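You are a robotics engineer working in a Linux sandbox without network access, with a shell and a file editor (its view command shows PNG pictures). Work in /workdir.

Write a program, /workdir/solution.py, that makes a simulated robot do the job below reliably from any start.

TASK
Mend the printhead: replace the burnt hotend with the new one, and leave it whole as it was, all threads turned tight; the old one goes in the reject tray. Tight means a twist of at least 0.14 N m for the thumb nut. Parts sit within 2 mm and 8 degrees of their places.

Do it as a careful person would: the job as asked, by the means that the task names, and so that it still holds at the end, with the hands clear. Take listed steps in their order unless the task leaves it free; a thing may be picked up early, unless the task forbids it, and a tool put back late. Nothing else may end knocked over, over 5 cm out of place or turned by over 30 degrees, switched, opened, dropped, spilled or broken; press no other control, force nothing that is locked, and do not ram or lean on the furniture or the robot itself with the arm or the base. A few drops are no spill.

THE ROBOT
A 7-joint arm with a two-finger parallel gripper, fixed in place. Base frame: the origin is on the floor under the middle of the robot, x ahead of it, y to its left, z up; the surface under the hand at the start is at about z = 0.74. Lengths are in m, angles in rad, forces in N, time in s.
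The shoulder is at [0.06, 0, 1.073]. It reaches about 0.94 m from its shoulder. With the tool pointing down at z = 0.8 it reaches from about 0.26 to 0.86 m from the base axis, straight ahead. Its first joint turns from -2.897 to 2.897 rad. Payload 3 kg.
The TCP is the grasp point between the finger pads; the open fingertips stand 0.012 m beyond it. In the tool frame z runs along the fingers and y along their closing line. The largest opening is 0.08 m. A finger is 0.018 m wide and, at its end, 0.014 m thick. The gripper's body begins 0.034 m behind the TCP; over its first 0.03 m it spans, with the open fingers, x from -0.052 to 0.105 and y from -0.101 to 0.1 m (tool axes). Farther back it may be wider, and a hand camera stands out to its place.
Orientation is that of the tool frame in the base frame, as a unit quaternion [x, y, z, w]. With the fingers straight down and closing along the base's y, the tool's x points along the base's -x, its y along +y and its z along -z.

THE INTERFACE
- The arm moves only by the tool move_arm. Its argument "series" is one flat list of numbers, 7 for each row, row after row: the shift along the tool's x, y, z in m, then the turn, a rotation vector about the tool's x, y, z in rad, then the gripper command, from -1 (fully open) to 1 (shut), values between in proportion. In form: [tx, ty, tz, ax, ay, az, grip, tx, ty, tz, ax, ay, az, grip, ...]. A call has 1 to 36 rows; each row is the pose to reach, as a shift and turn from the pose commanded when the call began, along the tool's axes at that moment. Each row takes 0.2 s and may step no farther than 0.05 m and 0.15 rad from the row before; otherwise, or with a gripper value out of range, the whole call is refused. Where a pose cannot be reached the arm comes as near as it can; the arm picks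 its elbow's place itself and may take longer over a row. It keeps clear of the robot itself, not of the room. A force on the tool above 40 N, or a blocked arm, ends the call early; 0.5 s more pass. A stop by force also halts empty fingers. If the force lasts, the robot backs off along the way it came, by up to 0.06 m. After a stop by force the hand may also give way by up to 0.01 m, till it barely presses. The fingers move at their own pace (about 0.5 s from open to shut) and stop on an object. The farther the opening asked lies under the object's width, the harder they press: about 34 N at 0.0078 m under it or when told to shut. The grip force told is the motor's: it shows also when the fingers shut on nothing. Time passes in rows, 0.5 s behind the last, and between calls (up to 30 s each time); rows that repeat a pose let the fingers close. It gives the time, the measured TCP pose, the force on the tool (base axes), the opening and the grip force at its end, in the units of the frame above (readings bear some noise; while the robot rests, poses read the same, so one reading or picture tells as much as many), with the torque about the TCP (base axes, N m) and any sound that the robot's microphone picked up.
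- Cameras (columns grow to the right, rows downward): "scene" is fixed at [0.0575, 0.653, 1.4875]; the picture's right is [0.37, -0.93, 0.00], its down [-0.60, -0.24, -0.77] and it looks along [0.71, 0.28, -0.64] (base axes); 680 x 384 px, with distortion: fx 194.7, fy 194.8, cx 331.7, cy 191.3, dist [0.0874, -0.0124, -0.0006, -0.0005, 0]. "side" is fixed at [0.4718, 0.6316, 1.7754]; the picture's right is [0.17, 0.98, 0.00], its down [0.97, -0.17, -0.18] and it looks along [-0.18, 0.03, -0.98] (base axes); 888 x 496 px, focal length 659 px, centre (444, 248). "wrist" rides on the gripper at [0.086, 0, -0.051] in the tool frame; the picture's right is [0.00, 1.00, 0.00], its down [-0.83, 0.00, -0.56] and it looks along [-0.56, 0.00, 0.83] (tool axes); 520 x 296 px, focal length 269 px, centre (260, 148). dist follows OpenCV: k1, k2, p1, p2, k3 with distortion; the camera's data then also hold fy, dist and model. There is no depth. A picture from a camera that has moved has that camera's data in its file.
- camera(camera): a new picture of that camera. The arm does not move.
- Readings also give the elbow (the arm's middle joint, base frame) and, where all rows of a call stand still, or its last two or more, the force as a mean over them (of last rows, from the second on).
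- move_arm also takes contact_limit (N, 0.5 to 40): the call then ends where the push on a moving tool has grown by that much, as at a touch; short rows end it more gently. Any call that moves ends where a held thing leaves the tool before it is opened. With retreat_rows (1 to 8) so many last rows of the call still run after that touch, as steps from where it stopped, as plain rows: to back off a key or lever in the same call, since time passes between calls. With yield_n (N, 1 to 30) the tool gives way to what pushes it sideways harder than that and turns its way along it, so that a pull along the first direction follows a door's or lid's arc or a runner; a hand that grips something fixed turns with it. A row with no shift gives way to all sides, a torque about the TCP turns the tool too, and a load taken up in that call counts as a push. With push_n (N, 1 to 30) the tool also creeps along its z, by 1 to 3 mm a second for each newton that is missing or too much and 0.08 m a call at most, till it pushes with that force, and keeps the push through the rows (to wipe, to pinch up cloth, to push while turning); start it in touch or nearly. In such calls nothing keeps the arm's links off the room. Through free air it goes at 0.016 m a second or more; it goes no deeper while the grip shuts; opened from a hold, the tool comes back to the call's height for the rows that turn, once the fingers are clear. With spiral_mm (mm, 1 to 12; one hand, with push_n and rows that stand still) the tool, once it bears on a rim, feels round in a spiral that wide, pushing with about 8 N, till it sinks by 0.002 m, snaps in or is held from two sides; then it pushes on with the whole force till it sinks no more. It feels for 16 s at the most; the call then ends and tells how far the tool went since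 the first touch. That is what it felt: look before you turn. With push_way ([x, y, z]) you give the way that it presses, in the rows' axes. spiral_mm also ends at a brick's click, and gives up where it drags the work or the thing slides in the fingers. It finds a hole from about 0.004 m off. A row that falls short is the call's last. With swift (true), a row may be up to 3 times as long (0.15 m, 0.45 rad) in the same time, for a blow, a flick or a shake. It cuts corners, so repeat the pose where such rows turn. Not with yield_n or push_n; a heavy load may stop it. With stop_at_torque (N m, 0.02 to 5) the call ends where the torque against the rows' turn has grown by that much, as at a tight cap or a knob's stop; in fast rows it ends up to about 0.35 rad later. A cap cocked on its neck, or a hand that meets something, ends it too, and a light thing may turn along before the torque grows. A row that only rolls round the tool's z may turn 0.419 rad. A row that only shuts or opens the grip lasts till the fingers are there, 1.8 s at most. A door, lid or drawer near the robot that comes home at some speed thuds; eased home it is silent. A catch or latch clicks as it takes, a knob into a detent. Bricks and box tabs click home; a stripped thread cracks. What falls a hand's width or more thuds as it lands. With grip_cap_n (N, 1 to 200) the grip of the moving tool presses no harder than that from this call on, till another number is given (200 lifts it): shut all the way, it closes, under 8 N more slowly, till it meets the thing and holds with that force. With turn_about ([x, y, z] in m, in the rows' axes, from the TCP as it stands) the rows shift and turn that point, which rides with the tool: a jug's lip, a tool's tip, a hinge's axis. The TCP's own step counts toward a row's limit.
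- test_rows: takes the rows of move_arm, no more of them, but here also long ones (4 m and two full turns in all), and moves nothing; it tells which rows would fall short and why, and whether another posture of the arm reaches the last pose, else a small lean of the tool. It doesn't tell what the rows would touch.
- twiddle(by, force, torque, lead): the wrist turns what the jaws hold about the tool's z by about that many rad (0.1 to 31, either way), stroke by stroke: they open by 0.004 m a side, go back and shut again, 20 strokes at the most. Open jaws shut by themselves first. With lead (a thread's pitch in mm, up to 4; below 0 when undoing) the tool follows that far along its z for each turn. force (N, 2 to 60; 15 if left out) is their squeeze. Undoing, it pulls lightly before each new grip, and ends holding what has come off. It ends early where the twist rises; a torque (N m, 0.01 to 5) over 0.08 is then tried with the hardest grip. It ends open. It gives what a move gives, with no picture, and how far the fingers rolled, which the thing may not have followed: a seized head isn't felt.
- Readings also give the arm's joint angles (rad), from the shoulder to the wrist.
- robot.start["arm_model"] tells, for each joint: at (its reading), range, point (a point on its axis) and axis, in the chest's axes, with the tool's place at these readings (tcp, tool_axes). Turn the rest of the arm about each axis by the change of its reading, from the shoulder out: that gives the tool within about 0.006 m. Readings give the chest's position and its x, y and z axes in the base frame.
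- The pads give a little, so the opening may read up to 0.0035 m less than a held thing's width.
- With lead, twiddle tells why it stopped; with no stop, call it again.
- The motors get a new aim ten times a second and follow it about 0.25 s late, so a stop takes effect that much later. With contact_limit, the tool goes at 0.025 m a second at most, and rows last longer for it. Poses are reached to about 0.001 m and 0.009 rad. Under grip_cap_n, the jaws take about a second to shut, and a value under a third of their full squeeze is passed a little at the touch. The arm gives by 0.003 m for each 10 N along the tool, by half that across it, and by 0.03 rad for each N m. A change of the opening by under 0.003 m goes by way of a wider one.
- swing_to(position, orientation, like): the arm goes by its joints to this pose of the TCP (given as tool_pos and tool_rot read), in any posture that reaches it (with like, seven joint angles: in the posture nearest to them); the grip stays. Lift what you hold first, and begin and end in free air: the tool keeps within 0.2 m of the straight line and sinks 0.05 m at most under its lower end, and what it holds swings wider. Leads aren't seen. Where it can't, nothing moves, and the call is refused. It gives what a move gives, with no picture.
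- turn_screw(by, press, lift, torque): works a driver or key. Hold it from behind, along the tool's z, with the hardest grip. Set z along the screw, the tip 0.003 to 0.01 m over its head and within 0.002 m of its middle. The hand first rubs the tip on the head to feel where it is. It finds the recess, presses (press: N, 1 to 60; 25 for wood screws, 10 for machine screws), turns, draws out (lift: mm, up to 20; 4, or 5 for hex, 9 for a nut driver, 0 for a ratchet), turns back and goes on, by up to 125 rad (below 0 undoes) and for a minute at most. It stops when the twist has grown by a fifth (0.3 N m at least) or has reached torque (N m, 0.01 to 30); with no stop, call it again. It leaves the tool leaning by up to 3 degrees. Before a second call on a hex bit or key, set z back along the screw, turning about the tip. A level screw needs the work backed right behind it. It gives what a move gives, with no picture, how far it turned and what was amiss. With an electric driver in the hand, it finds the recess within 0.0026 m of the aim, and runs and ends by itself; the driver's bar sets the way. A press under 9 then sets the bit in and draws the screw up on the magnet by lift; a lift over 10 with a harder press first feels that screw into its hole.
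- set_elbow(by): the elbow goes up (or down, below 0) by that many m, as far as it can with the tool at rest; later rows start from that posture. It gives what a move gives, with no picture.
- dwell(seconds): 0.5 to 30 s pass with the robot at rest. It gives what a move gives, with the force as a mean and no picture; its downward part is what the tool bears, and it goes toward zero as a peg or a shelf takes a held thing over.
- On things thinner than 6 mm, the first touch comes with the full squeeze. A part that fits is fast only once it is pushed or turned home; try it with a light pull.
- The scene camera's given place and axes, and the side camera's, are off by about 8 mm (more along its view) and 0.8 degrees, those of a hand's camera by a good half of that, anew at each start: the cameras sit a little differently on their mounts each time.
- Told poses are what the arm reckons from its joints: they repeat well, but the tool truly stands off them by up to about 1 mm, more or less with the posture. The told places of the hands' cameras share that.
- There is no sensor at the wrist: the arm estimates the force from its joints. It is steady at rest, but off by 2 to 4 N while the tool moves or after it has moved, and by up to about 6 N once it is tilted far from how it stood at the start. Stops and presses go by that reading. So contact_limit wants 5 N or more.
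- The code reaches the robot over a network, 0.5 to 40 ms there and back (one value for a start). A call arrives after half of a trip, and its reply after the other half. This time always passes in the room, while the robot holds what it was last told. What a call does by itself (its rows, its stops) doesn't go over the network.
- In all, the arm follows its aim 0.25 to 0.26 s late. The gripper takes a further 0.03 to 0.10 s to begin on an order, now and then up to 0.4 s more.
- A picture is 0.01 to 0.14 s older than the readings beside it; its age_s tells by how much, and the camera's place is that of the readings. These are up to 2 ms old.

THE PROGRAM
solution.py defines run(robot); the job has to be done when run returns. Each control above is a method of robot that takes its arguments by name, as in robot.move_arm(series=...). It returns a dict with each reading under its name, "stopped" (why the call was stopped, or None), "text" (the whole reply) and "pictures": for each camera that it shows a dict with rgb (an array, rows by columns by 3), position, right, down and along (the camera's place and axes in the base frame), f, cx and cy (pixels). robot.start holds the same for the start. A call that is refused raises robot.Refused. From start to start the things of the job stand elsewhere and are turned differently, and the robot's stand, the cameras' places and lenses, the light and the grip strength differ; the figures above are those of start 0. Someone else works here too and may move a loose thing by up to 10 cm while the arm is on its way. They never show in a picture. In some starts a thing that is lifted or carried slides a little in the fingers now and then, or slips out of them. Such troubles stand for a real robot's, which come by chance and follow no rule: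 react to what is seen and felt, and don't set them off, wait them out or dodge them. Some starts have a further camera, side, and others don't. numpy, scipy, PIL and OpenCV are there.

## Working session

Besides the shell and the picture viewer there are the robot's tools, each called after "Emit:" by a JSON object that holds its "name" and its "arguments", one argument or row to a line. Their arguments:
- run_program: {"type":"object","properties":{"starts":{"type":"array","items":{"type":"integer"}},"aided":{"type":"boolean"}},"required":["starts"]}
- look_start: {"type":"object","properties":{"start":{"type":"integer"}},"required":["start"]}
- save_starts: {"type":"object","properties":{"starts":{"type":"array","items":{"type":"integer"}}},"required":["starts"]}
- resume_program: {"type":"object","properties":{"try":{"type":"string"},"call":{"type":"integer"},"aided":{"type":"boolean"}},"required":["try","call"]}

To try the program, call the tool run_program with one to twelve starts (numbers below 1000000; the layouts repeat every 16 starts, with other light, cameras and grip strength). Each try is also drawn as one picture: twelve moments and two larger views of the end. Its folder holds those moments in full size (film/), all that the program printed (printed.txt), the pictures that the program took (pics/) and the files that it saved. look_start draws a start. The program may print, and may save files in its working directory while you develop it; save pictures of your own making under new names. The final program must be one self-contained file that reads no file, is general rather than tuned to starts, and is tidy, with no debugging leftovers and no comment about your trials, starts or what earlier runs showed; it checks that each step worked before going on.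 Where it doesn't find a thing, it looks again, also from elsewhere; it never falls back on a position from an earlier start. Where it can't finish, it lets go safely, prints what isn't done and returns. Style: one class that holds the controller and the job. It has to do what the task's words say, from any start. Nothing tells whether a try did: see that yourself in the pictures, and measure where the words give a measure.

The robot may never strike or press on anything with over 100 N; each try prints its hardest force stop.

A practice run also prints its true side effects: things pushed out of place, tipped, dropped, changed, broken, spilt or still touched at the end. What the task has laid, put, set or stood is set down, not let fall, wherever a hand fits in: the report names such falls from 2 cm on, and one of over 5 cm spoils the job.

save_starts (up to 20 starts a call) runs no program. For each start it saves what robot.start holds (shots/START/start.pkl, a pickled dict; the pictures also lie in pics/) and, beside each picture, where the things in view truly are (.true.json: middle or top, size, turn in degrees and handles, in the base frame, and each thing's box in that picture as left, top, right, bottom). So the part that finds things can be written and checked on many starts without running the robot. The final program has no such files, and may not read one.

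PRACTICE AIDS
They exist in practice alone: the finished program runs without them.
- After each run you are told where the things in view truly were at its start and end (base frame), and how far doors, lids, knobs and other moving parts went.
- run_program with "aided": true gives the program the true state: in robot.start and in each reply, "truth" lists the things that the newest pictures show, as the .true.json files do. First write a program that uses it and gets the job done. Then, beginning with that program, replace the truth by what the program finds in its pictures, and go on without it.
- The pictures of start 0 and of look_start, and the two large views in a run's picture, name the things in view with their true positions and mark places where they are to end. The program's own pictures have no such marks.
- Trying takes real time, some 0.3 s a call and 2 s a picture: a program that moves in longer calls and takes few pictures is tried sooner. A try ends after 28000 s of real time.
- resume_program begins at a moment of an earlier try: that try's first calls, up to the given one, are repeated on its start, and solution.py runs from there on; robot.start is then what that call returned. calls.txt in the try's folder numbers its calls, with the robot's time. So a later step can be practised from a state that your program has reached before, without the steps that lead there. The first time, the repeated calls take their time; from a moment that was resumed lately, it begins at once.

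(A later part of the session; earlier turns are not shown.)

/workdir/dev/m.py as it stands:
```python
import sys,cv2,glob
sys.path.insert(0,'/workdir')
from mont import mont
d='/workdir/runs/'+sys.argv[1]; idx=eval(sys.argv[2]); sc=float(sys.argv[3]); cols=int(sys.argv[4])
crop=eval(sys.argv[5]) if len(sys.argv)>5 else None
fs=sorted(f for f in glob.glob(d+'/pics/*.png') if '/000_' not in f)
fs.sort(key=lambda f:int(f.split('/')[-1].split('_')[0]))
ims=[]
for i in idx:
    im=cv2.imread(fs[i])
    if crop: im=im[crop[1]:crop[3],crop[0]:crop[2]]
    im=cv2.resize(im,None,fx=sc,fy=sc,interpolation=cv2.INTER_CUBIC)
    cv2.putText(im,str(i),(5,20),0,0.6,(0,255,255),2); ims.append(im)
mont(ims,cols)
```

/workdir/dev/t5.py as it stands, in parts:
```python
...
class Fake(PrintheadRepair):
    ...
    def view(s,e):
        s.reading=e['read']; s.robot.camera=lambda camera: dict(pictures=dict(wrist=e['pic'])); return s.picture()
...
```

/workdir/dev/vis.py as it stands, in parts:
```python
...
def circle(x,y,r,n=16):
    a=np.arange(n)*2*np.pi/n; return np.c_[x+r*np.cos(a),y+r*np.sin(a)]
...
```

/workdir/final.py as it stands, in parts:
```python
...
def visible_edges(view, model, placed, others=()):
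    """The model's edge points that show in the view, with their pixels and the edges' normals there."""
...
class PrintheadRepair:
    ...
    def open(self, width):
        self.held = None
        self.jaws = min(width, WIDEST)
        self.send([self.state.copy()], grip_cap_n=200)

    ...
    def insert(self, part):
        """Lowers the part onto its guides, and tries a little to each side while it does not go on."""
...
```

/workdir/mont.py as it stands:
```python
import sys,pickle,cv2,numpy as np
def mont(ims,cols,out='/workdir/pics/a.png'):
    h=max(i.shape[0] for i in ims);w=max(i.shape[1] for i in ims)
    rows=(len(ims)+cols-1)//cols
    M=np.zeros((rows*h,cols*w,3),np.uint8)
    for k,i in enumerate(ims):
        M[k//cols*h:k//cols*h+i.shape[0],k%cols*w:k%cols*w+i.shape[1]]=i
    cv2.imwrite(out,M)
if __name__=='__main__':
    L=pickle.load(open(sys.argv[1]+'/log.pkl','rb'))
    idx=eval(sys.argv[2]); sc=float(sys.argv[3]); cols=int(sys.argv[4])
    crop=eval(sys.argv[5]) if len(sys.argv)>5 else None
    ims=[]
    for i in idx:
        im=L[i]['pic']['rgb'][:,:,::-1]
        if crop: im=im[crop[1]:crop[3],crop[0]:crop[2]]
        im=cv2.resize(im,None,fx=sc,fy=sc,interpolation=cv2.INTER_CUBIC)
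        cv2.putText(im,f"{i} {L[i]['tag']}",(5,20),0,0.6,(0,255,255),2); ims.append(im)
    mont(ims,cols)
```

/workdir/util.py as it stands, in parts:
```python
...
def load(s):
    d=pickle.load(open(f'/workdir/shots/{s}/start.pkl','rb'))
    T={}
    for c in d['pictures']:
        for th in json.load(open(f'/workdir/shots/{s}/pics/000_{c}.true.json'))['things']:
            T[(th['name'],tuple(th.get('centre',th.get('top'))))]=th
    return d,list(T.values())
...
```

View /workdir/pics/a.png

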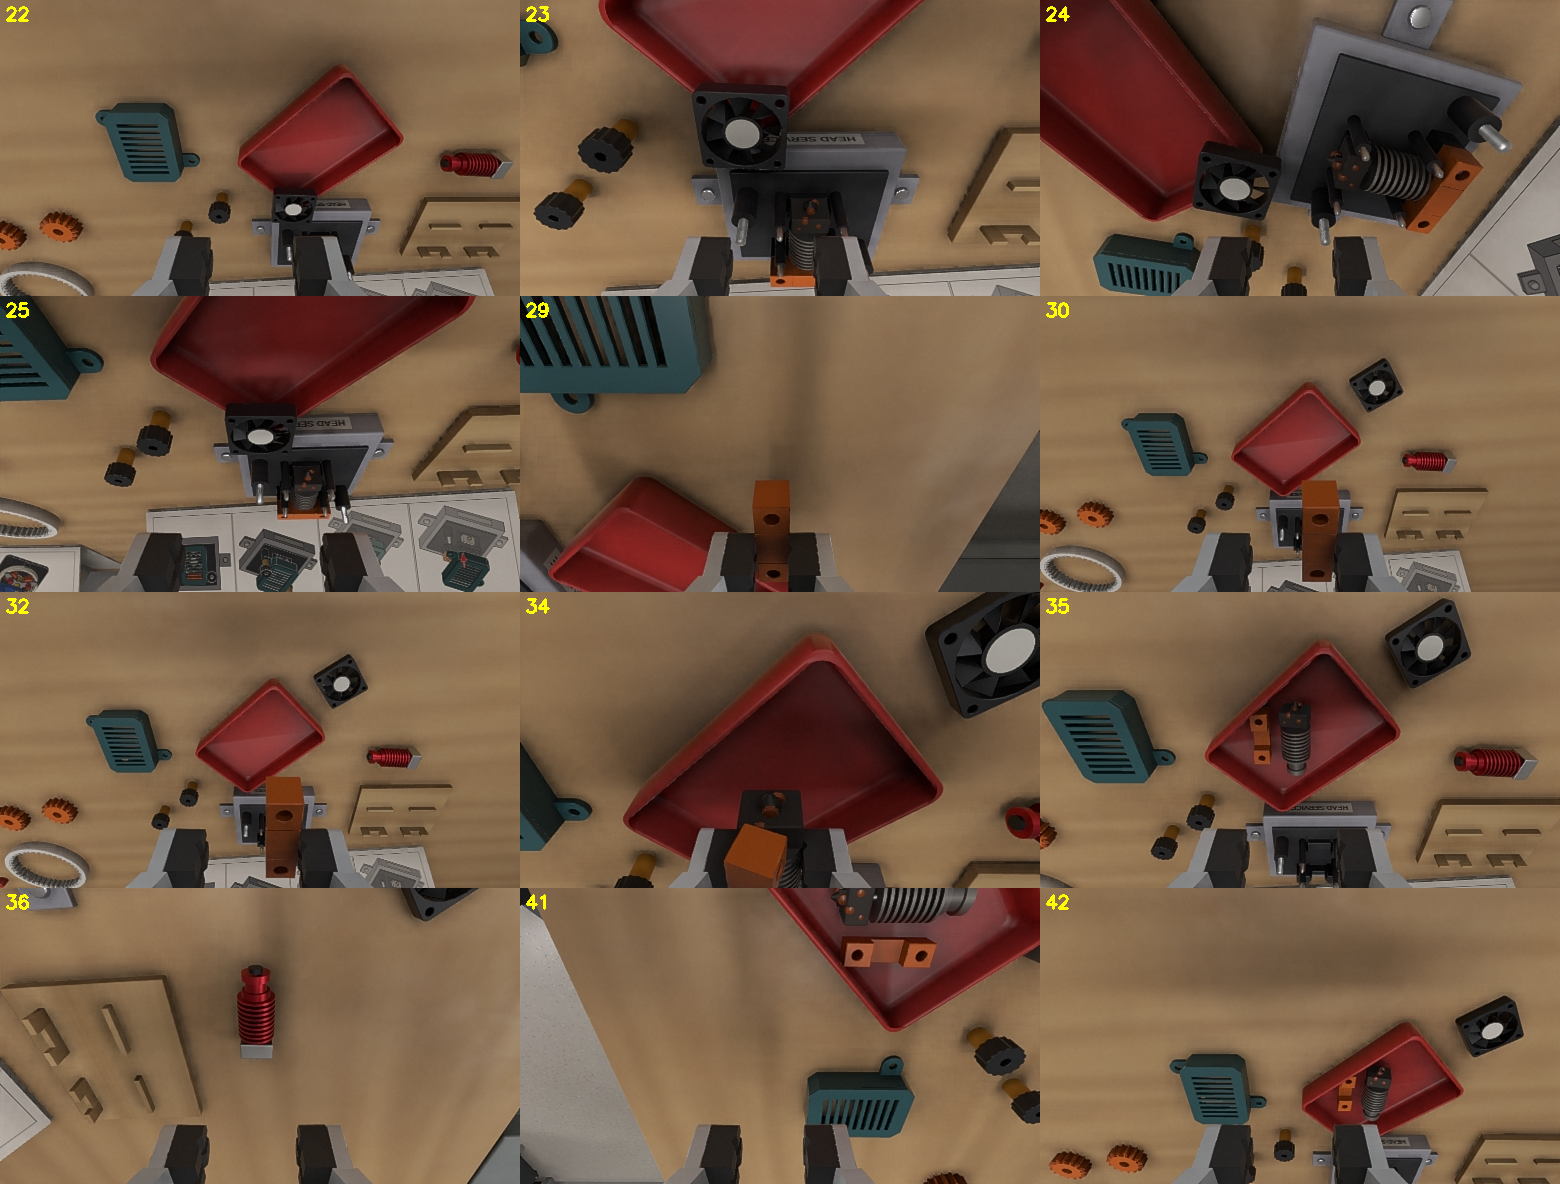

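```bash
cd /workdir; grep -n "take_off(clamp)" runs/014_start9/trace.txt; cut -c1-200 runs/014_start9/trace.txt | grep -v "^ *refine\|^ *agreement" | awk '/take_off\(clamp\)/{f=1} f' | head -135 | grep -v "aim(" 
```

```text
186:> take_off(clamp) call 206
> take_off(clamp) call 206
  plan_grasp(clamp) = G(tool([0.0, 21.0, 60.1] yaw -180.0 lean 0.0) w11.8 c0.00 True)
  > pick(clamp, G(tool([0.0, 21.0, 60.1] yaw -180.0 lean 0.0) w11.8 c0.00 True)) call 206
    > take_hold(clamp, G(tool([0.0, 21.0, 60.1] yaw -180.0 lean 0.0) w11.8 c0.00 True)) call 206
      feel(tool([0.0, 21.0, 66.1] yaw -180.0 lean 0.0), 0.0025) = False err [-0.12, 0.05, -0.5] 0.35 F [0.1, -0.7, 1.3]
      feel(tool([0.0, 21.0, 60.1] yaw -180.0 lean 0.0)) = False err [0.02, 0.34, -0.4] 0.29 F [-0.1, -0.6, 2.2]
      shut(18) = 0.0115
    inspect(clamp) = . in_hand [-0.85, -0.19, 22.28] [-0.0, 0.3, 180.0] pic 23
  > set_down(clamp, [120]) call 217
    plan_placing(clamp, [120]) = tool([-134.2, -115.2, 22.4] yaw 180.0 lean 0.0)
    inspect(clamp) = . in_hand [-0.58, -0.2, 22.11] [-0.0, -0.2, 180.0] pic 24
    feel(tool([-134.2, -115.2, 28.2] yaw 180.0 lean 0.0), 0.0025) = False err [0.08, -0.47, -0.3] 0.43 F [0.0, -0.6, 0.8]
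    feel(tool([-134.2, -115.2, 18.2] yaw 180.0 lean 0.0)) = True err [0.16, 0.59, 4.6] 0.43 F [-0.6, -1.0, 0.5]
> discard(burnt hotend) call 224
  > find_tray() call 224
    look([0.5499, 0.551, 0.7484], 0.3, 0.7853) = . pic 25
    recognise(., reject tray, [18], [9], [0.4049, 0.6314, 0.7391], 0.45) = (1.516, pose([158.2, 45.7, -2.8] zxy [148.3, -1.0, -0.9]))
  plan_grasp(burnt hotend) = G(tool([0.0, -5.0, 45.5] yaw 90.0 lean 0.0) w22.0 c0.00 True)
  > pick(burnt hotend, G(tool([0.0, -5.0, 45.5] yaw 90.0 lean 0.0) w22.0 c0.00 True)) call 227
    > take_hold(burnt hotend, G(tool([0.0, -5.0, 45.5] yaw 90.0 lean 0.0) w22.0 c0.00 True)) call 227
      feel(tool([0.0, -5.0, 51.5] yaw 90.0 lean 0.0), 0.0025) = False err [0.45, 0.31, 0.1] 0.26 F [-0.9, -0.9, 0.2]
      feel(tool([0.0, -5.0, 45.5] yaw 90.0 lean 0.0)) = False err [-0.12, -0.11, -0.8] 0.26 F [0.0, -0.6, 0.9]
      shut(25) = 0.0209
    inspect(burnt hotend) = . in_hand [-5.66, -0.02, 8.09] [-1.1, 0.1, 89.9] pic 26
  > set_down(burnt hotend, [1], <bound method PrintheadRepair.check_tray) call 238
    plan_placing(burnt hotend, [1]) = tool([158.2, 40.9, 20.6] yaw 90.0 lean 0.0)
    inspect(burnt hotend) = . in_hand [-5.81, 0.09, 8.23] [-0.9, 0.2, 89.8] pic 27
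    best_fit() = (pose([158.7, 47.5, -2.4] zxy [147.8, -1.0, -0.9]), 0.341)
    feel(tool([158.2, 40.9, 26.6] yaw 90.0 lean 0.0), 0.0025) = False err [0.05, 0.26, -0.35] 0.32 F [-0.4, -0.4, 1.3]
    feel(tool([158.2, 40.9, 16.6] yaw 90.0 lean 0.0)) = True err [-0.16, 0.76, 6.75] 0.32 F [-0.8, -1.1, 1.7]
    look([0.5502, 0.5533, 0.7543], 0.2, 0.7853) = . pic 28
      best_fit() = (pose([158.2, 46.1, 15.2] zxy [0.1, 0.8, 0.4]), 0.9103)
    confirm(burnt hotend, .) = True pic 28
  lies_in_tray(burnt hotend) = True
> fit(new hotend) call 247
  > fetch(new hotend) call 247
    plan_grasp(new hotend) = G(tool([33.9, -116.4, 21.0] yaw 132.0 lean 0.7) w22.0 c0.00 True)
    > pick(new hotend, G(tool([33.9, -116.4, 21.0] yaw 132.0 lean 0.7) w22.0 c0.00 True)) call 247
      > take_hold(new hotend, G(tool([33.9, -116.4, 21.0] yaw 132.0 lean 0.7) w22.0 c0.00 True)) call 247
          best_fit() = (pose([30.4, -112.7, 11.4] zxy [41.8, -0.1, -0.6]), 0.8898)
        confirm(new hotend, .) = True pic 29
        feel(tool([33.6, -116.5, 26.9] yaw 131.8 lean 0.6), 0.0025) = False err [0.36, -0.05, 0.34] 0.41 F [0.5, -1.1, 1.5]
        feel(tool([33.7, -116.5, 20.9] yaw 131.8 lean 0.6)) = False err [-0.61, 0.4, 0.84] 0.33 F [-0.2, -1.0, 1.9]
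        shut(25) = 0.0209
      inspect(new hotend) = . in_hand [-5.13, -0.01, 9.76] [-0.3, 0.2, 90.0] pic 30
  > insert(new hotend) call 260
    inspect(new hotend) = . in_hand [-5.18, 0.04, 9.38] [-1.4, 0.4, 89.8] pic 31
    feel(tool([0.1, -4.8, 43.5] yaw 89.8 lean 1.5)) = False err [-0.32, 0.45, 2.49] 0.52 F [-0.6, -0.2, 5.6]
  > press_home(new hotend) call 270
    > touch_top(new hotend, 0.006) call 270
      feel(tool([0.0, -5.0, 53.7] yaw 90.0 lean 0.0)) = True err [0.23, 0.39, 6.0] 0.34 F [0.3, -1.0, 1.3]
    touch_top() = 0
    look([0.4043, 0.6308, 0.7751], 0.15, 0.7853) = . pic 32
      best_fit() = (pose([-0.5, 0.5, 35.9] zxy [-0.0, 0.3, 0.0]), 0.9082)
    confirm(new hotend, .) = True pic 32
> fit(clamp) call 278
  > fetch(clamp) call 278
    plan_grasp(clamp) = G(tool([-134.7, -114.4, 21.4] yaw -179.6 lean 0.1) w11.8 c0.00 True)
    > pick(clamp, G(tool([-134.7, -114.4, 21.4] yaw -179.6 lean 0.1) w11.8 c0.00 True)) call 278
      > take_hold(clamp, G(tool([-134.7, -114.4, 21.4] yaw -179.6 lean 0.1) w11.8 c0.00 True)) call 278
          best_fit() = (pose([-134.0, -115.1, 0.7] zxy [0.1, 0.0, 0.1]), 0.8576)
        confirm(clamp, .) = True pic 33
        feel(tool([-133.9, -115.1, 27.4] yaw -179.9 lean 0.1), 0.0025) = False err [0.38, -0.85, 0.3] 0.36 F [0.0, 0.1, 2.0]
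        feel(tool([-133.9, -115.1, 21.4] yaw -179.9 lean 0.1)) = False err [0.18, 0.64, 0.4] 0.20 F [0.9, 0.1, 1.3]
        shut(18) = 0
      ! take_hold: the fingers missed the clamp
    ! pick: the fingers missed the clamp
  ! fetch: the fingers missed the clamp
! fit: the fingers missed the clamp
> fit(clamp) call 289
  > fetch(clamp) call 289
    > locate(clamp) call 289
      look([0.2288, 0.6448, 0.7463], 0.22, 0.7853) = . pic 34
      recognise(., clamp, [96], [9], [0.2288, 0.6448, 0.7398], 0.16) = (1.575, pose([-181.6, -95.6, 0.3] zxy [179.3, -1.0, -0.0]))
      > measure(clamp, pose([-181.6, -95.6, 0.3] zxy [179.3, -1.0, -0.0]), [9]) call 292
        look([0.2089, 0.6922, 0.7459], 0.16, 0.7853) = . pic 35
        recognise(., clamp, [96], [9], [0.2089, 0.6922, 0.7459], 0.06) = (1.71, pose([-181.3, -95.8, 1.1] zxy [179.6, -1.2, -0.1]))
        look([0.2089, 0.6922, 0.7459], 0.16, 0.7853) = . pic 36
        recognise(., clamp, [96], [9], [0.2089, 0.6922, 0.7459], 0.06) = (1.591, pose([-181.6, -95.5, -0.1] zxy [179.7, -0.6, -0.4]))
      measure() = pose([-181.2, -95.4, 0.7] zxy [179.6, -1.9, -0.2])
    plan_grasp(clamp) = G(tool([-181.2, -96.1, 21.4] yaw 179.6 lean 1.9) w11.8 c0.00 True)
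    > pick(clamp, G(tool([-181.2, -96.1, 21.4] yaw 179.6 lean 1.9) w11.8 c0.00 True)) call 296
      > take_hold(clamp, G(tool([-181.2, -96.1, 21.4] yaw 179.6 lean 1.9) w11.8 c0.00 True)) call 296
          best_fit() = (pose([-180.9, -95.4, 0.7] zxy [-0.6, 1.7, 0.3]), 0.8476)
        confirm(clamp, .) = True pic 37
        feel(tool([-180.8, -96.1, 27.4] yaw 179.4 lean 1.7), 0.0025) = False err [-0.04, -0.49, 0.62] 0.34 F [-0.9, -0.3, 1.4]
        feel(tool([-180.8, -96.0, 21.4] yaw 179.4 lean 1.7)) = False err [-0.72, 0.47, 0.12] 0.59 F [0.3, -0.8, 0.6]
        shut(18) = 0.0113
      inspect(clamp) = . in_hand [0.84, -0.4, 20.81] [0.1, 0.2, 179.9] pic 38
  > insert(clamp) call 309
    inspect(clamp) = . in_hand [-0.15, -0.37, 20.3] [0.1, 0.1, 179.9] pic 39
    feel(tool([-0.4, 20.5, 60.1] yaw 179.9 lean 0.1)) = False err [0.23, 0.42, 0.6] 0.36 F [0.3, -0.6, 2.6]
  > press_home(clamp) call 319
    > touch_top(clamp, 0.006) call 319
      feel(tool([0.0, 21.0, 56.7] yaw -180.0 lean 0.0)) = True err [-0.62, 0.97, 2.9] 0.38 F [-0.9, -0.8, 1.0]
    touch_top() = -0.0031
    look([0.4197, 0.6463, 0.7826], 0.15, 0.7853) = . pic 40
      best_fit() = (pose([-3.9, 18.4, 37.0] zxy [-1.0, 0.1, 0.1]), 0.4609)
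    confirm(clamp, .) = False pic 40
  ! press_home: the clamp does not sit in its place
! fit: the clamp does not sit in its place
> fit(clamp) call 327
  > fetch(clamp) call 327
    > locate(clamp) call 327
      look([0.4197, 0.6463, 0.7691], 0.22, 0.7853) = . pic 41
      recognise(., clamp, [96], [9], [0.4197, 0.6463, 0.7761], 0.16) = (1.345, pose([-2.5, 91.1, 5.8] zxy [12.9, 89.9, 99.2]))
      > measure(clamp, pose([-2.5, 91.1, 5.8] zxy [12.9, 89.9, 99.2]), [9]) call 329
        look([0.4735, 0.6951, 0.7449], 0.16, 0.7853) = . pic 42
        recognise(., clamp, [96], [9], [0.4735, 0.6951, 0.7449], 0.06) = (1.254, pose([-1.4, 91.7, 5.9] zxy [163.3, 89.6, -53.6]))
        look([0.4735, 0.6951, 0.7449], 0.16, 0.7853) = . pic 43
        recognise(., clamp, [96], [9], [0.4735, 0.6951, 0.7449], 0.06) = (1.353, pose([-1.9, 90.4, 6.0] zxy [-171.7, 89.7, -74.2]))
      measure() = pose([-2.3, 90.5, 6.3] zxy [-44.9, 89.6, 157.7])
    ! plan_grasp: the fingers have no room at the clamp
  ! fetch: the fingers have no room at the clamp
! fit: the fingers have no room at the clamp
> fit(clamp) call 333
  > fetch(clamp) call 333
    ! plan_grasp: the fingers have no room at the clamp
  ! fetch: the fingers have no room at the clamp
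! fit: the fingers have no room at the clamp
> fit(clamp) call 333
  > fetch(clamp) call 333
    ! plan_grasp: the fingers have no room at the clamp
  ! fetch: the fingers have no room at the clamp
! fit: the fingers have no room at the clamp
> fit(clamp) call 333
  > fetch(clamp) call 333
    ! plan_grasp: the fingers have no room at the clamp
```

```bash
cd /workdir; python3 dev/m.py 014_start9 "[33,34,38,39,40,41]" 1 3; cut -c1-200 runs/014_start13/trace.txt | grep -v "^ *refine\|^ *agreement" | awk '/fit\(new hotend\)/{f=1} f' | head -75 | grep -v "aim(" 
```

```text
> fit(new hotend) call 244
  > fetch(new hotend) call 244
    plan_grasp(new hotend) = G(tool([-116.5, -137.7, 32.0] yaw 93.2 lean 6.6) w22.0 c0.00 True)
    > pick(new hotend, G(tool([-116.5, -137.7, 32.0] yaw 93.2 lean 6.6) w22.0 c0.00 True)) call 244
      > take_hold(new hotend, G(tool([-116.5, -137.7, 32.0] yaw 93.2 lean 6.6) w22.0 c0.00 True)) call 244
          best_fit() = (pose([-115.5, -142.7, 22.2] zxy [-175.8, -4.2, 5.3]), 0.8092)
        confirm(new hotend, .) = True pic 29
        feel(tool([-117.2, -138.9, 38.0] yaw 94.0 lean 6.7), 0.0025) = False err [0.13, 0.49, 0.31] 0.29 F [-1.6, -0.5, 0.0]
        feel(tool([-116.6, -138.4, 32.0] yaw 94.0 lean 6.7)) = False err [-0.81, 0.45, 0.17] 0.29 F [-1.4, 0.3, 1.3]
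        shut(25) = 0.0208
      inspect(new hotend) = . in_hand [5.08, -0.31, 9.65] [0.4, -0.1, -89.9] pic 30
  > insert(new hotend) call 255
    inspect(new hotend) = . in_hand [5.7, 0.03, 9.71] [0.5, -0.2, -89.7] pic 31
    feel(tool([0.2, -5.7, 43.7] yaw -89.7 lean 0.6)) = True err [0.2, 0.62, 5.94] 0.26 F [-0.2, 0.2, -1.0]
    inspect(new hotend) = . in_hand [5.88, -0.21, 9.39] [-0.5, -0.2, -89.7] pic 32
    feel(tool([0.3, -5.0, 43.4] yaw -89.8 lean 0.6)) = True err [-0.61, 0.24, 4.45] 0.27 F [-0.8, -0.1, -0.3]
    inspect(new hotend) = . in_hand [6.0, -0.08, 9.37] [-0.5, -0.3, -89.6] pic 33
    feel(tool([0.3, -6.5, 43.4] yaw -89.7 lean 0.5)) = True err [0.06, -0.15, 6.57] 0.36 F [-0.9, 0.2, 0.0]
    inspect(new hotend) = . in_hand [6.13, -0.35, 9.03] [-2.7, -0.3, -89.8] pic 34
    feel(tool([1.1, -5.8, 43.3] yaw -89.8 lean 2.7)) = True err [-0.82, -0.13, 6.19] 0.38 F [-1.6, -1.2, -1.6]
    inspect(new hotend) = . in_hand [5.93, -0.2, 8.91] [-4.4, -0.3, -89.7] pic 35
    feel(tool([-0.4, -5.2, 43.3] yaw -89.6 lean 4.4)) = True err [0.68, 0.46, 6.96] 0.20 F [-1.9, -1.4, 0.9]
    inspect(new hotend) = . in_hand [6.09, -0.28, 8.73] [-5.6, -0.4, -89.8] pic 36
    feel(tool([0.4, -3.7, 43.3] yaw -89.8 lean 5.6)) = True err [0.12, 0.45, 5.42] 0.29 F [-1.0, -0.6, -0.1]
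    inspect(new hotend) = . in_hand [5.94, -0.26, 8.51] [-5.4, -0.4, -89.7] pic 37
    feel(tool([0.4, -6.5, 43.0] yaw -89.7 lean 5.4)) = True err [0.02, 0.2, 7.57] 0.24 F [-1.2, -1.8, -0.1]
    inspect(new hotend) = . in_hand [6.18, -0.35, 8.36] [-5.4, -0.5, -89.8] pic 38
    feel(tool([1.6, -5.5, 42.9] yaw -89.8 lean 5.4)) = True err [-1.03, -0.1, 7.89] 0.74 F [-4.1, 0.0, -0.3]
    inspect(new hotend) = . in_hand [6.21, -0.28, 8.41] [-5.6, -0.5, -89.6] pic 39
    feel(tool([-0.9, -5.3, 43.0] yaw -89.6 lean 5.6)) = True err [1.06, 0.07, 7.63] 0.64 F [-0.4, -2.8, 1.5]
  ! insert: the new hotend does not go into its place
! fit: the new hotend does not go into its place
> fit(new hotend) call 316
  > fetch(new hotend) call 316
    > set_down(new hotend, [120]) call 316
      plan_placing(new hotend, [120]) = tool([-59.7, -179.5, 20.0] yaw -90.0 lean 5.0)
      inspect(new hotend) = . in_hand [5.67, -0.32, 8.61] [-5.5, -0.6, -89.6] pic 40
      feel(tool([-59.7, -179.5, 26.2] yaw -90.0 lean 5.0), 0.0025) = False err [-0.16, 0.36, -0.57] 0.33 F [-1.1, 0.5, -1.0]
      feel(tool([-59.7, -179.5, 16.2] yaw -90.0 lean 5.0)) = True err [0.26, 0.64, 4.73] 0.44 F [-1.6, -0.3, -0.4]
    > locate(new hotend) call 323
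      look([0.2746, 0.4431, 0.751], 0.22, 0.7884) = . pic 41
      recognise(., new hotend, [144], [9], [0.2752, 0.4437, 0.7511], 0.16) = (1.123, pose([-59.2, -176.1, 11.6] zxy [0.3, -0.0, 60.2]))
      > measure(new hotend, pose([-59.2, -176.1, 11.6] zxy [0.3, -0.0, 60.2]), [9]) call 326
        look([0.2734, 0.4411, 0.7508], 0.16, 0.7884) = . pic 42
        recognise(., new hotend, [144], [9], [0.2734, 0.4411, 0.7508], 0.06) = (1.22, pose([-59.2, -175.1, 11.0] zxy [0.2, 0.4, 60.2]))
        look([0.2734, 0.4411, 0.7508], 0.16, 0.7884) = . pic 43
        recognise(., new hotend, [144], [9], [0.2734, 0.4411, 0.7508], 0.06) = (1.525, pose([-58.4, -175.1, 10.8] zxy [2.0, 0.3, 60.5]))
      measure() = pose([-59.1, -175.2, 11.0] zxy [0.5, 0.6, 67.5])
    plan_grasp(new hotend) = G(tool([-57.6, -176.1, 19.6] yaw -179.5 lean 10.0) w62.2 c3.35 False)
    > pick(new hotend, G(tool([-57.6, -176.1, 19.6] yaw -179.5 lean 10.0) w62.2 c3.35 False)) call 330
      > take_hold(new hotend, G(tool([-57.6, -176.1, 19.6] yaw -179.5 lean 10.0) w62.2 c3.35 False)) call 330
          best_fit() = (pose([-59.3, -175.4, 11.0] zxy [-0.9, 0.5, 67.5]), 0.7121)
        confirm(new hotend, .) = True pic 44
        feel(tool([-56.7, -176.3, 25.5] yaw 179.1 lean 10.0), 0.0025) = False err [0.6, 0.14, 0.09] 0.13 F [-1.9, -0.4, -0.6]
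        feel(tool([-57.8, -176.3, 19.6] yaw 179.1 lean 10.0)) = False err [-0.28, -0.36, -0.1] 0.23 F [-2.3, -0.7, 0.0]
        shut(25) = 0.0618
      inspect(new hotend) = . in_hand [-0.14, -0.94, 8.12] [0.2, 56.6, 180.0] pic 45
    > set_down(new hotend, [120]) call 343
      plan_placing(new hotend, [120]) = tool([-47.8, -164.9, 16.9] yaw -120.0 lean 45.0)
      inspect(new hotend) = . in_hand [-1.76, -0.57, 8.76] [-0.4, 56.1, 179.4] pic 46
      feel(tool([-47.8, -164.9, 24.4] yaw -120.0 lean 45.0), 0.0025) = False err [0.33, 0.47, 0.07] 0.14 F [-1.2, -0.6, -1.4]
      feel(tool([-47.8, -164.9, 14.4] yaw -120.0 lean 45.0)) = True err [0.61, 0.61, 6.07] 0.14 F [-2.0, 1.1, 0.2]
    > locate(new hotend) call 350
      look([0.2958, 0.4427, 0.7523], 0.22, 0.7884) = . pic 47
```

View /workdir/pics/a.png

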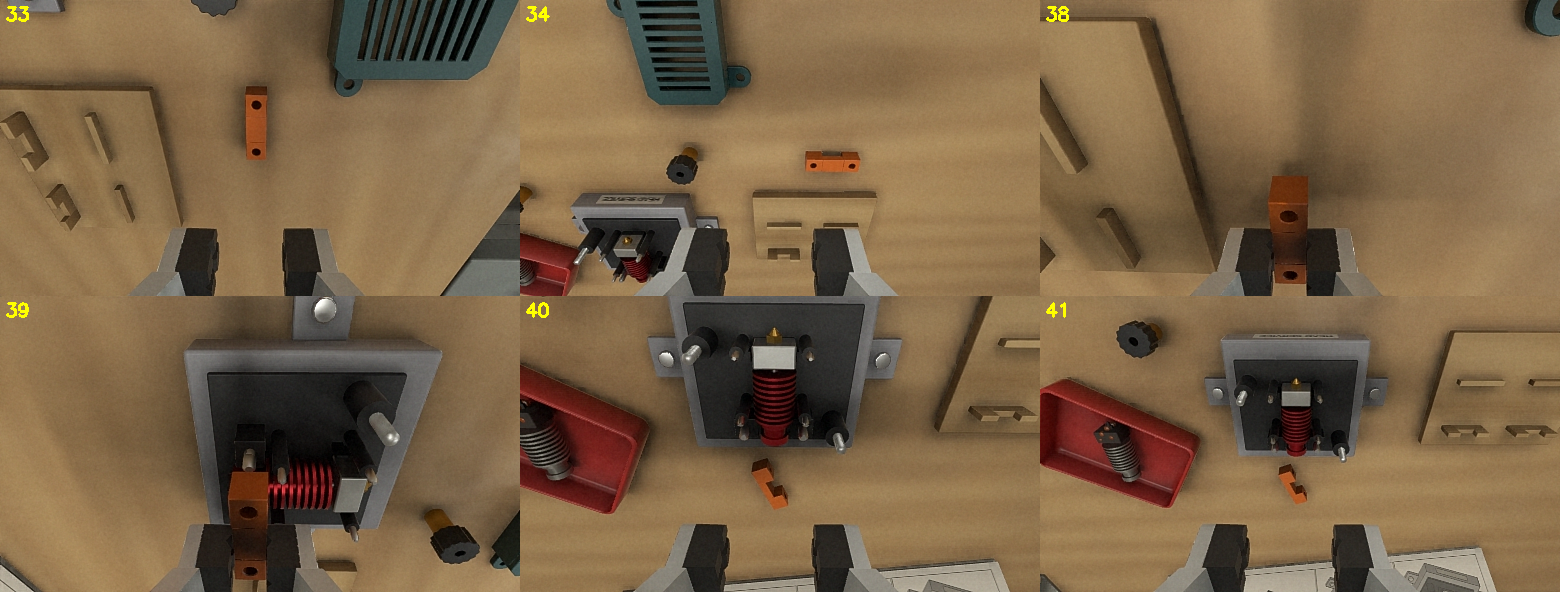

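```bash
cd /workdir; cat dev/tk.py; cat > dev/lg.py <<'E'
"""Views of a recorded run, from its pics folder."""
import sys,glob,json,cv2,numpy as np
sys.path.insert(0,'/workdir')
from final import *
from mont import mont
def files(run):
    fs=[f for f in glob.glob('/workdir/runs/'+run+'/pics/*.png') if '/000_' not in f]
    return sorted(fs,key=lambda f:int(f.split('/')[-1].split('_')[0]))
def pic(run,i):
    f=files(run)[i]; d=json.load(open(f[:-4]+'.json')); d['rgb']=cv2.imread(f)[:,:,::-1].copy(); return d
def overlay(view,items,sc=2,crop=None,rgb=None,others=()):
    im=np.clip(view.image if rgb is None else rgb,0,255).astype(np.uint8)[:,:,::-1]
    x0,y0,x1,y1=crop or (0,0,im.shape[1],im.shape[0])
    im=cv2.resize(im[y0:y1,x0:x1],None,fx=sc,fy=sc,interpolation=cv2.INTER_CUBIC)
    for k,(m,p) in enumerate(items):
        _,px,_=visible_edges(view,m,p,[*others,*[it for j,it in enumerate(items) if j!=k]])
        for q in (px-(x0,y0)+0.5)*sc-0.5: cv2.circle(im,(int(round(q[0])),int(round(q[1]))),1 if sc>3 else 0,[(0,255,0),(255,255,0),(0,255,255),(255,0,255)][k%4],-1)
    return im
E
python3 dev/m.py 014_start13 "[29,30,31,32,33,36]" 2.6 3 "(160,96,360,296)"
```

```text
import sys,pickle,glob,time
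sys.path[:0]=['/workdir','/workdir/src']
from mont import mont
from a_vision import *
def logs(n): return pickle.load(open(glob.glob(f'/workdir/runs/{n}/log.pkl')[0],'rb'))
def toolpose(r):
    T=pose(r['tool_pos']); T[:3,:3]=Rotation.from_quat(r['tool_rot']).as_matrix(); return T
def fingers(r):
    T=toolpose(r); return [(FINGER,T@pose(turn=(0,0,a))@pose((0,r['width']/2,0))) for a in(0,np.pi)]
def V(e,corr=np.eye(4)): return make_view(e['pic'],corr,fingers(e['read']))
def overlay(view,items,sc=3,crop=None,gamma=0.7,fing=False):
    im=(255*(view.image[:,:,::-1]/255.)**gamma).astype(np.uint8); im=cv2.resize(im,None,fx=sc,fy=sc,interpolation=cv2.INTER_CUBIC)
    items=list(items)+(view.fingers if fing else [])
    for i,(m,T) in enumerate(items):
        _,q,n=visible_edges(view,m,T,[b for j,b in enumerate(items) if j!=i])
        for p in (q+.5)*sc-.5: cv2.circle(im,(int(round(p[0])),int(round(p[1]))),1 if sc>=2 else 0,(0,255,0),-1)
    if crop is not None: im=im[int(max(crop[1],0)*sc):int(crop[3]*sc),int(max(crop[0],0)*sc):int(crop[2]*sc)]
    return im
PAL=np.array([(255,0,255),(90,140,170),(160,160,0),(0,0,220),(0,140,255),(20,20,20),(220,220,220),(0,255,255)],np.uint8)
def lab(view): return PAL[view.labels]
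def seat(x,y,z): return pose(np.array([x,y,z])*MM)
SEATS=dict(hot=(HOTEND,seat(0,0,36)),clamp=(CLAMP,seat(0,21,37)),fan=(FAN,seat(0,-7,47.3)),cowl=(COWL,seat(0,0,42)),n1=(NUT,seat(35,-23,46.4)),n2=(NUT,seat(-35,23,46.4)))
def assembly(names): return build(NEST.solids+[moved(s,SEATS[n][1]) for n in names for s in SEATS[n][0].solids],2.0)
def tr(e,n): 
    t=[t for t in e['truth'] if t['name']==n]; return t[0] if t else None
S13=(0,2,3,4,5,6,8,10,11,12,13,15)
```

View /workdir/pics/a.png

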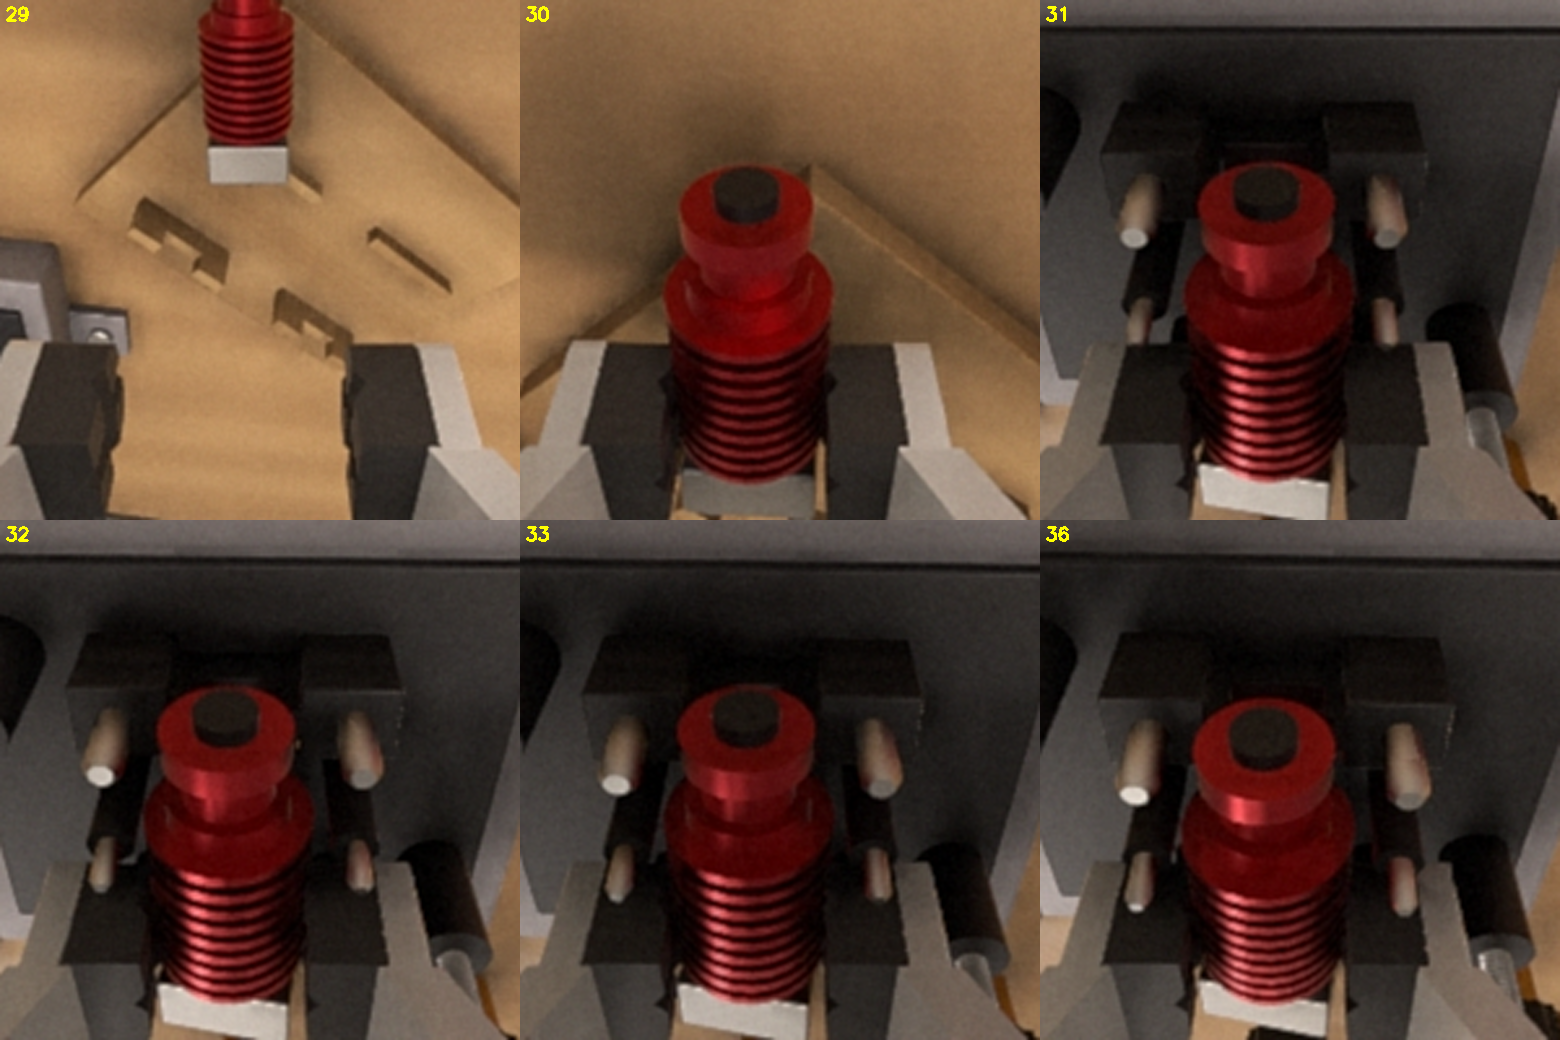

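```bash
cd /workdir; cut -c1-200 runs/014_start15/trace.txt | awk '/fit\(new hotend\)/{f=1} f' | head -100 | grep -v "aim(\|> take_hold\|> pick\|> fetch" | cut -c1-170; cut -c1-200 runs/014_start13/trace.txt | awk '/insert\(clamp\)/{f=1} f' | head -48 | grep -v "aim(\|> take_hold\|> pick\|> fetch" | cut -c1-170
```

```text
> fit(new hotend) call 243
    plan_grasp(new hotend) = G(tool([-107.3, -3.6, 20.3] yaw 11.9 lean 11.6) w22.0 c0.00 True)
          best_fit() = (pose([-102.7, -0.8, 10.9] zxy [-78.0, 0.1, 11.6]), 0.845)
          agreement() = 0.563
        confirm(new hotend, .) = True pic 29
        feel(tool([-106.9, -4.9, 26.1] yaw 12.0 lean 11.6), 0.0025) = False err [0.02, 0.25, -0.67] 0.25 F [-0.1, -1.0, 2.1]
        feel(tool([-107.2, -3.7, 20.2] yaw 12.0 lean 11.6)) = False err [-0.16, -0.37, 0.3] 0.27 F [-0.1, -0.6, 0.6]
        shut(25) = 0.0207
        refine() = (pose([-101.9, -1.1, 20.6] zxy [-78.1, 0.4, 11.4]), 0.8362)
      inspect(new hotend) = . in_hand [-6.17, -0.25, 9.28] [-0.3, -0.3, 89.7] pic 30
  > insert(new hotend) call 256
      refine() = (pose([-0.1, 0.2, 49.6] zxy [-0.4, 0.9, -0.3]), 0.8404)
    inspect(new hotend) = . in_hand [-6.25, -0.07, 9.22] [-1.3, -0.6, 89.8] pic 31
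    refine() = (pose([0.1, 0.2, 0.0] zxy [-0.0, -0.0, 0.0]), 0.5503)
    feel(tool([0.1, -5.8, 43.4] yaw 89.8 lean 1.4)) = False err [0.27, 0.97, 2.93] 0.52 F [-0.6, 0.2, 4.9]
  > press_home(new hotend) call 266
    > touch_top(new hotend, 0.006) call 266
      feel(tool([0.0, -5.0, 53.7] yaw 90.0 lean 0.0)) = True err [-0.56, 0.07, 6.0] 0.18 F [-0.5, -2.6, 2.7]
    touch_top() = 0
    look([0.5106, 0.5958, 0.7759], 0.15, 0.7871) = . pic 32
      best_fit() = (pose([0.1, 0.5, 35.9] zxy [0.3, 0.2, 0.1]), 0.9053)
      agreement() = 0.6531
    confirm(new hotend, .) = True pic 32
> fit(clamp) call 274
    plan_grasp(clamp) = G(tool([119.9, -113.8, 21.7] yaw 0.5 lean 0.9) w11.8 c0.00 True)
          best_fit() = (pose([120.4, -113.7, 1.0] zxy [0.7, 0.2, -0.5]), 0.8947)
          agreement() = 0.4872
        confirm(clamp, .) = True pic 33
        feel(tool([120.1, -113.8, 27.7] yaw 0.7 lean 0.6), 0.0025) = False err [-0.25, 0.2, -0.3] 0.23 F [0.0, -0.9, 0.1]
        feel(tool([120.2, -113.8, 21.7] yaw 0.7 lean 0.6)) = False err [-0.51, 0.25, -0.0] 0.28 F [0.3, 0.2, 0.4]
        shut(18) = 0.0115
        refine() = (pose([120.3, -113.5, 15.6] zxy [0.9, 0.3, 0.3]), 0.696)
      inspect(clamp) = . in_hand [-0.39, 0.24, 20.95] [0.1, 0.6, -0.1] pic 34
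  > insert(clamp) call 283
      refine() = (pose([0.3, 20.6, 55.0] zxy [0.3, 0.1, 0.9]), 0.7738)
    inspect(clamp) = . in_hand [-0.39, 0.11, 20.82] [0.1, 1.4, -0.3] pic 35
    refine() = (pose([0.4, -0.1, 0.0] zxy [-0.1, -0.0, -0.0]), 0.7072)
    feel(tool([-0.5, 20.7, 60.6] yaw -0.4 lean 1.4)) = True err [0.32, 0.42, 8.59] 0.46 F [0.7, -0.1, 1.1]
      refine() = (pose([0.4, 20.5, 50.4] zxy [-0.0, 0.4, 0.4]), 0.7837)
    inspect(clamp) = . in_hand [-0.46, 0.2, 20.84] [0.1, 1.5, -0.5] pic 36
    refine() = (pose([0.3, -0.0, 0.0] zxy [-0.1, -0.0, -0.0]), 0.6672)
    feel(tool([-0.7, 21.5, 60.6] yaw -0.5 lean 1.5)) = False err [-0.44, -0.59, -0.22] 0.23 F [-2.3, 0.7, 0.9]
  > press_home(clamp) call 300
    > touch_top(clamp, 0.006) call 300
      feel(tool([0.0, 21.0, 56.7] yaw -180.0 lean 0.0)) = True err [-0.16, 0.72, 6.0] 0.16 F [0.4, -0.2, 2.0]
    touch_top() = 0
    look([0.5261, 0.6113, 0.7834], 0.15, 0.7871) = . pic 37
      best_fit() = (pose([-0.1, 20.8, 37.1] zxy [-0.3, -0.1, -0.0]), 0.8975)
      agreement() = 0.7671
    confirm(clamp, .) = True pic 37
> fit(fan) call 309
    plan_grasp(fan) = G(tool([29.6, -174.5, 15.0] yaw 90.1 lean 0.1) w39.6 c0.00 True)
          best_fit() = (pose([29.6, -175.0, -0.1] zxy [0.2, 0.1, 0.1]), 0.9742)
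          agreement() = 0.8644
        confirm(fan, .) = True pic 38
        feel(tool([29.7, -175.0, 21.1] yaw 90.2 lean 0.2), 0.0025) = False err [-0.24, 0.07, -0.07] 0.26 F [0.6, -0.8, 0.0]
        feel(tool([29.6, -175.0, 15.1] yaw 90.2 lean 0.2)) = False err [0.48, 0.05, -0.27] 0.26 F [-0.6, -1.7, -0.6]
        shut(18) = 0.0389
        refine() = (pose([30.0, -173.8, 10.8] zxy [-0.0, 0.6, 0.1]), 0.8923)
      inspect(fan) = . in_hand [-0.58, -0.07, 14.89] [-0.2, -0.0, 90.2] pic 39
  > insert(fan) call 318
      refine() = (pose([0.0, -7.1, 61.2] zxy [-0.3, -0.4, -0.0]), 0.8896)
    inspect(fan) = . in_hand [-0.58, 0.06, 14.59] [0.3, -0.1, 90.5] pic 40
    refine() = (pose([0.2, 0.5, 0.0] zxy [-0.0, -0.0, 0.0]), 0.629)
    feel(tool([0.3, -7.2, 59.9] yaw 90.5 lean 0.3)) = False err [0.25, 0.29, 2.51] 0.28 F [0.9, 0.4, 4.0]
  > press_home(fan) call 328
    > touch_top(fan, 0.006) call 328
      feel(tool([-0.0, -7.0, 64.0] yaw 90.0 lean 0.0)) = True err [0.08, -0.41, 5.3] 0.32 F [-0.9, -0.8, 0.7]
    touch_top() = -0.0007
    look([0.5063, 0.5914, 0.7922], 0.15, 0.7871) = . pic 41
      best_fit() = (pose([0.3, -6.9, 47.5] zxy [-0.2, 0.3, 0.0]), 0.8615)
      agreement() = 0.06114
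    confirm(fan, .) = False pic 41
  ! press_home: the fan does not sit in its place
! fit: the fan does not sit in its place
> fit(fan) call 336
    > locate(fan) call 336
      look([0.5063, 0.5914, 0.7699], 0.22, 0.7871) = . pic 42
      recognise(., fan, [48], [9], [0.5063, 0.5914, 0.7872], 0.16) = (0, None)
      look([0.5063, 0.5914, 0.7699], 0.34, 0.7871) = . pic 43
      recognise(., fan, [48], [9], [0.5063, 0.5914, 0.7872], 0.16) = (0, None)
      look([0.3627, 0.6315, 0.7399], 0.4, 0.7871, 0.25) = . pic 44
      recognise(., fan, [48], [9], [0.5063, 0.5914, 0.7872], 0.45) = (1.178, pose([-98.3, -142.4, -0.0] zxy [92.3, -0.0, 0.0]))
  > insert(clamp) call 637
      refine() = (pose([-1.1, 21.3, 55.3] zxy [-0.0, -0.0, 1.3]), 0.8667)
    inspect(clamp) = . in_hand [1.78, 0.11, 19.77] [0.0, 1.2, -0.1] pic 109
    refine() = (pose([0.3, 0.0, 0.0] zxy [0.0, -0.0, -0.0]), 0.651)
    feel(tool([1.7, 20.9, 59.6] yaw -0.1 lean 1.2)) = False err [-0.83, 0.2, 0.6] 0.28 F [-3.1, 1.2, 0.4]
  > press_home(clamp) call 644
    > touch_top(clamp, 0.006) call 644
      feel(tool([-0.0, 21.0, 56.7] yaw -180.0 lean 0.0)) = True err [-0.87, 0.46, 5.8] 0.32 F [-2.2, -0.9, -0.3]
    touch_top() = -0.0002
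    look([0.455, 0.5399, 0.7827], 0.15, 0.7884) = . pic 110
      best_fit() = (pose([0.3, 21.4, 37.1] zxy [0.2, -0.0, -0.0]), 0.8363)
      agreement() = 0.744
    confirm(clamp, .) = True pic 110
> fit(fan) call 653
    plan_grasp(fan) = G(tool([120.0, -70.0, 15.3] yaw 89.6 lean 0.7) w39.6 c0.00 True)
          best_fit() = (pose([120.5, -70.6, 0.1] zxy [-0.2, 0.5, -0.4]), 0.9749)
          agreement() = 0.8344
        confirm(fan, .) = True pic 111
        feel(tool([120.4, -70.8, 21.3] yaw 89.7 lean 0.6), 0.0025) = False err [-0.62, -0.02, -0.38] 0.25 F [-1.5, 0.1, -0.3]
        feel(tool([120.4, -70.8, 15.3] yaw 89.7 lean 0.6)) = False err [-0.09, 0.35, 0.22] 0.17 F [-1.6, -0.2, -1.7]
        shut(18) = 0.0389
        refine() = (pose([120.5, -70.2, 10.6] zxy [-1.0, 0.7, -0.1]), 0.8387)
      inspect(fan) = . in_hand [-0.35, -0.14, 15.6] [0.2, 0.1, 90.5] pic 112
  > insert(fan) call 666
      refine() = (pose([-0.3, -7.0, 60.5] zxy [0.1, -0.0, 0.1]), 0.849)
    inspect(fan) = . in_hand [-0.66, -0.25, 15.5] [0.1, 0.2, 90.7] pic 113
    refine() = (pose([0.0, 0.5, 0.0] zxy [-0.0, 0.0, -0.0]), 0.6377)
    feel(tool([-0.3, -7.2, 60.8] yaw 90.7 lean 0.2)) = True err [0.15, 0.64, 2.31] 0.41 F [-2.8, 0.8, 0.5]
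  > press_home(fan) call 676
    > touch_top(fan, 0.006) call 676
      feel(tool([-0.0, -7.0, 64.0] yaw 90.0 lean 0.0)) = True err [-0.04, 0.24, 5.2] 0.18 F [-2.0, 0.4, 1.0]
    touch_top() = -0.0008
    look([0.4353, 0.52, 0.7915], 0.15, 0.7884) = . pic 114
      best_fit() = (pose([-0.1, -6.6, 47.3] zxy [-0.9, 0.1, -0.1]), 0.8427)
      agreement() = 0.06045
    confirm(fan, .) = False pic 114
  ! press_home: the fan does not sit in its place
! fit: the fan does not sit in its place
> fit(fan) call 684
    > locate(fan) call 684
      look([0.4353, 0.52, 0.7692], 0.22, 0.7884) = . pic 115
```

```bash
cd /workdir; cut -c1-200 runs/014_start15/trace.txt | awk '/recognise\(., fan, \[48\], \[9\], \[0.5063, 0.5914, 0.7872\], 0.45/{f=1} f' | head -22; python3 dev/m.py 014_start15 "[40,41,42,44,45,35]" 1 3
```

```text
      recognise(., fan, [48], [9], [0.5063, 0.5914, 0.7872], 0.45) = (1.178, pose([-98.3, -142.4, -0.0] zxy [92.3, -0.0, 0.0]))
      > measure(fan, pose([-98.3, -142.4, -0.0] zxy [92.3, -0.0, 0.0]), [9]) call 342
        look([0.3411, 0.5649, 0.7449], 0.16, 0.7871) = . pic 45
        recognise(., fan, [48], [9], [0.3411, 0.5649, 0.7449], 0.06) = (0, None)
      look([0.5469, 0.448, 0.7399], 0.4, 0.7871, 0.25) = . pic 46
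      recognise(., fan, [48], [9], [0.5063, 0.5914, 0.7872], 0.45) = (0, None)
      look([0.6316, 0.5188, 0.7399], 0.36, 0.7871, 0) = . pic 47
      recognise(., fan, [48], [9], [0.5063, 0.5914, 0.7872], 0.45) = (1.35, tool([201.7, 343.3, 10.3] yaw -96.0 lean 0.7))
      > measure(fan, tool([201.7, 343.3, 10.3] yaw -96.0 lean 0.7), [9]) call 348
        ! look: there is no room for a look
      ! measure: there is no room for a look
    ! locate: there is no room for a look
  ! fetch: there is no room for a look
! fit: there is no room for a look
> fit(fan) call 348
  > fetch(fan) call 348
    > locate(fan) call 348
      look([0.5063, 0.5914, 0.7699], 0.22, 0.7871) = . pic 48
      recognise(., fan, [48], [9], [0.5063, 0.5914, 0.7872], 0.16) = (0, None)
      look([0.5063, 0.5914, 0.7699], 0.34, 0.7871) = . pic 49
      recognise(., fan, [48], [9], [0.5063, 0.5914, 0.7872], 0.16) = (0, None)
      look([0.3627, 0.6315, 0.7399], 0.4, 0.7871, 0.25) = . pic 50
```

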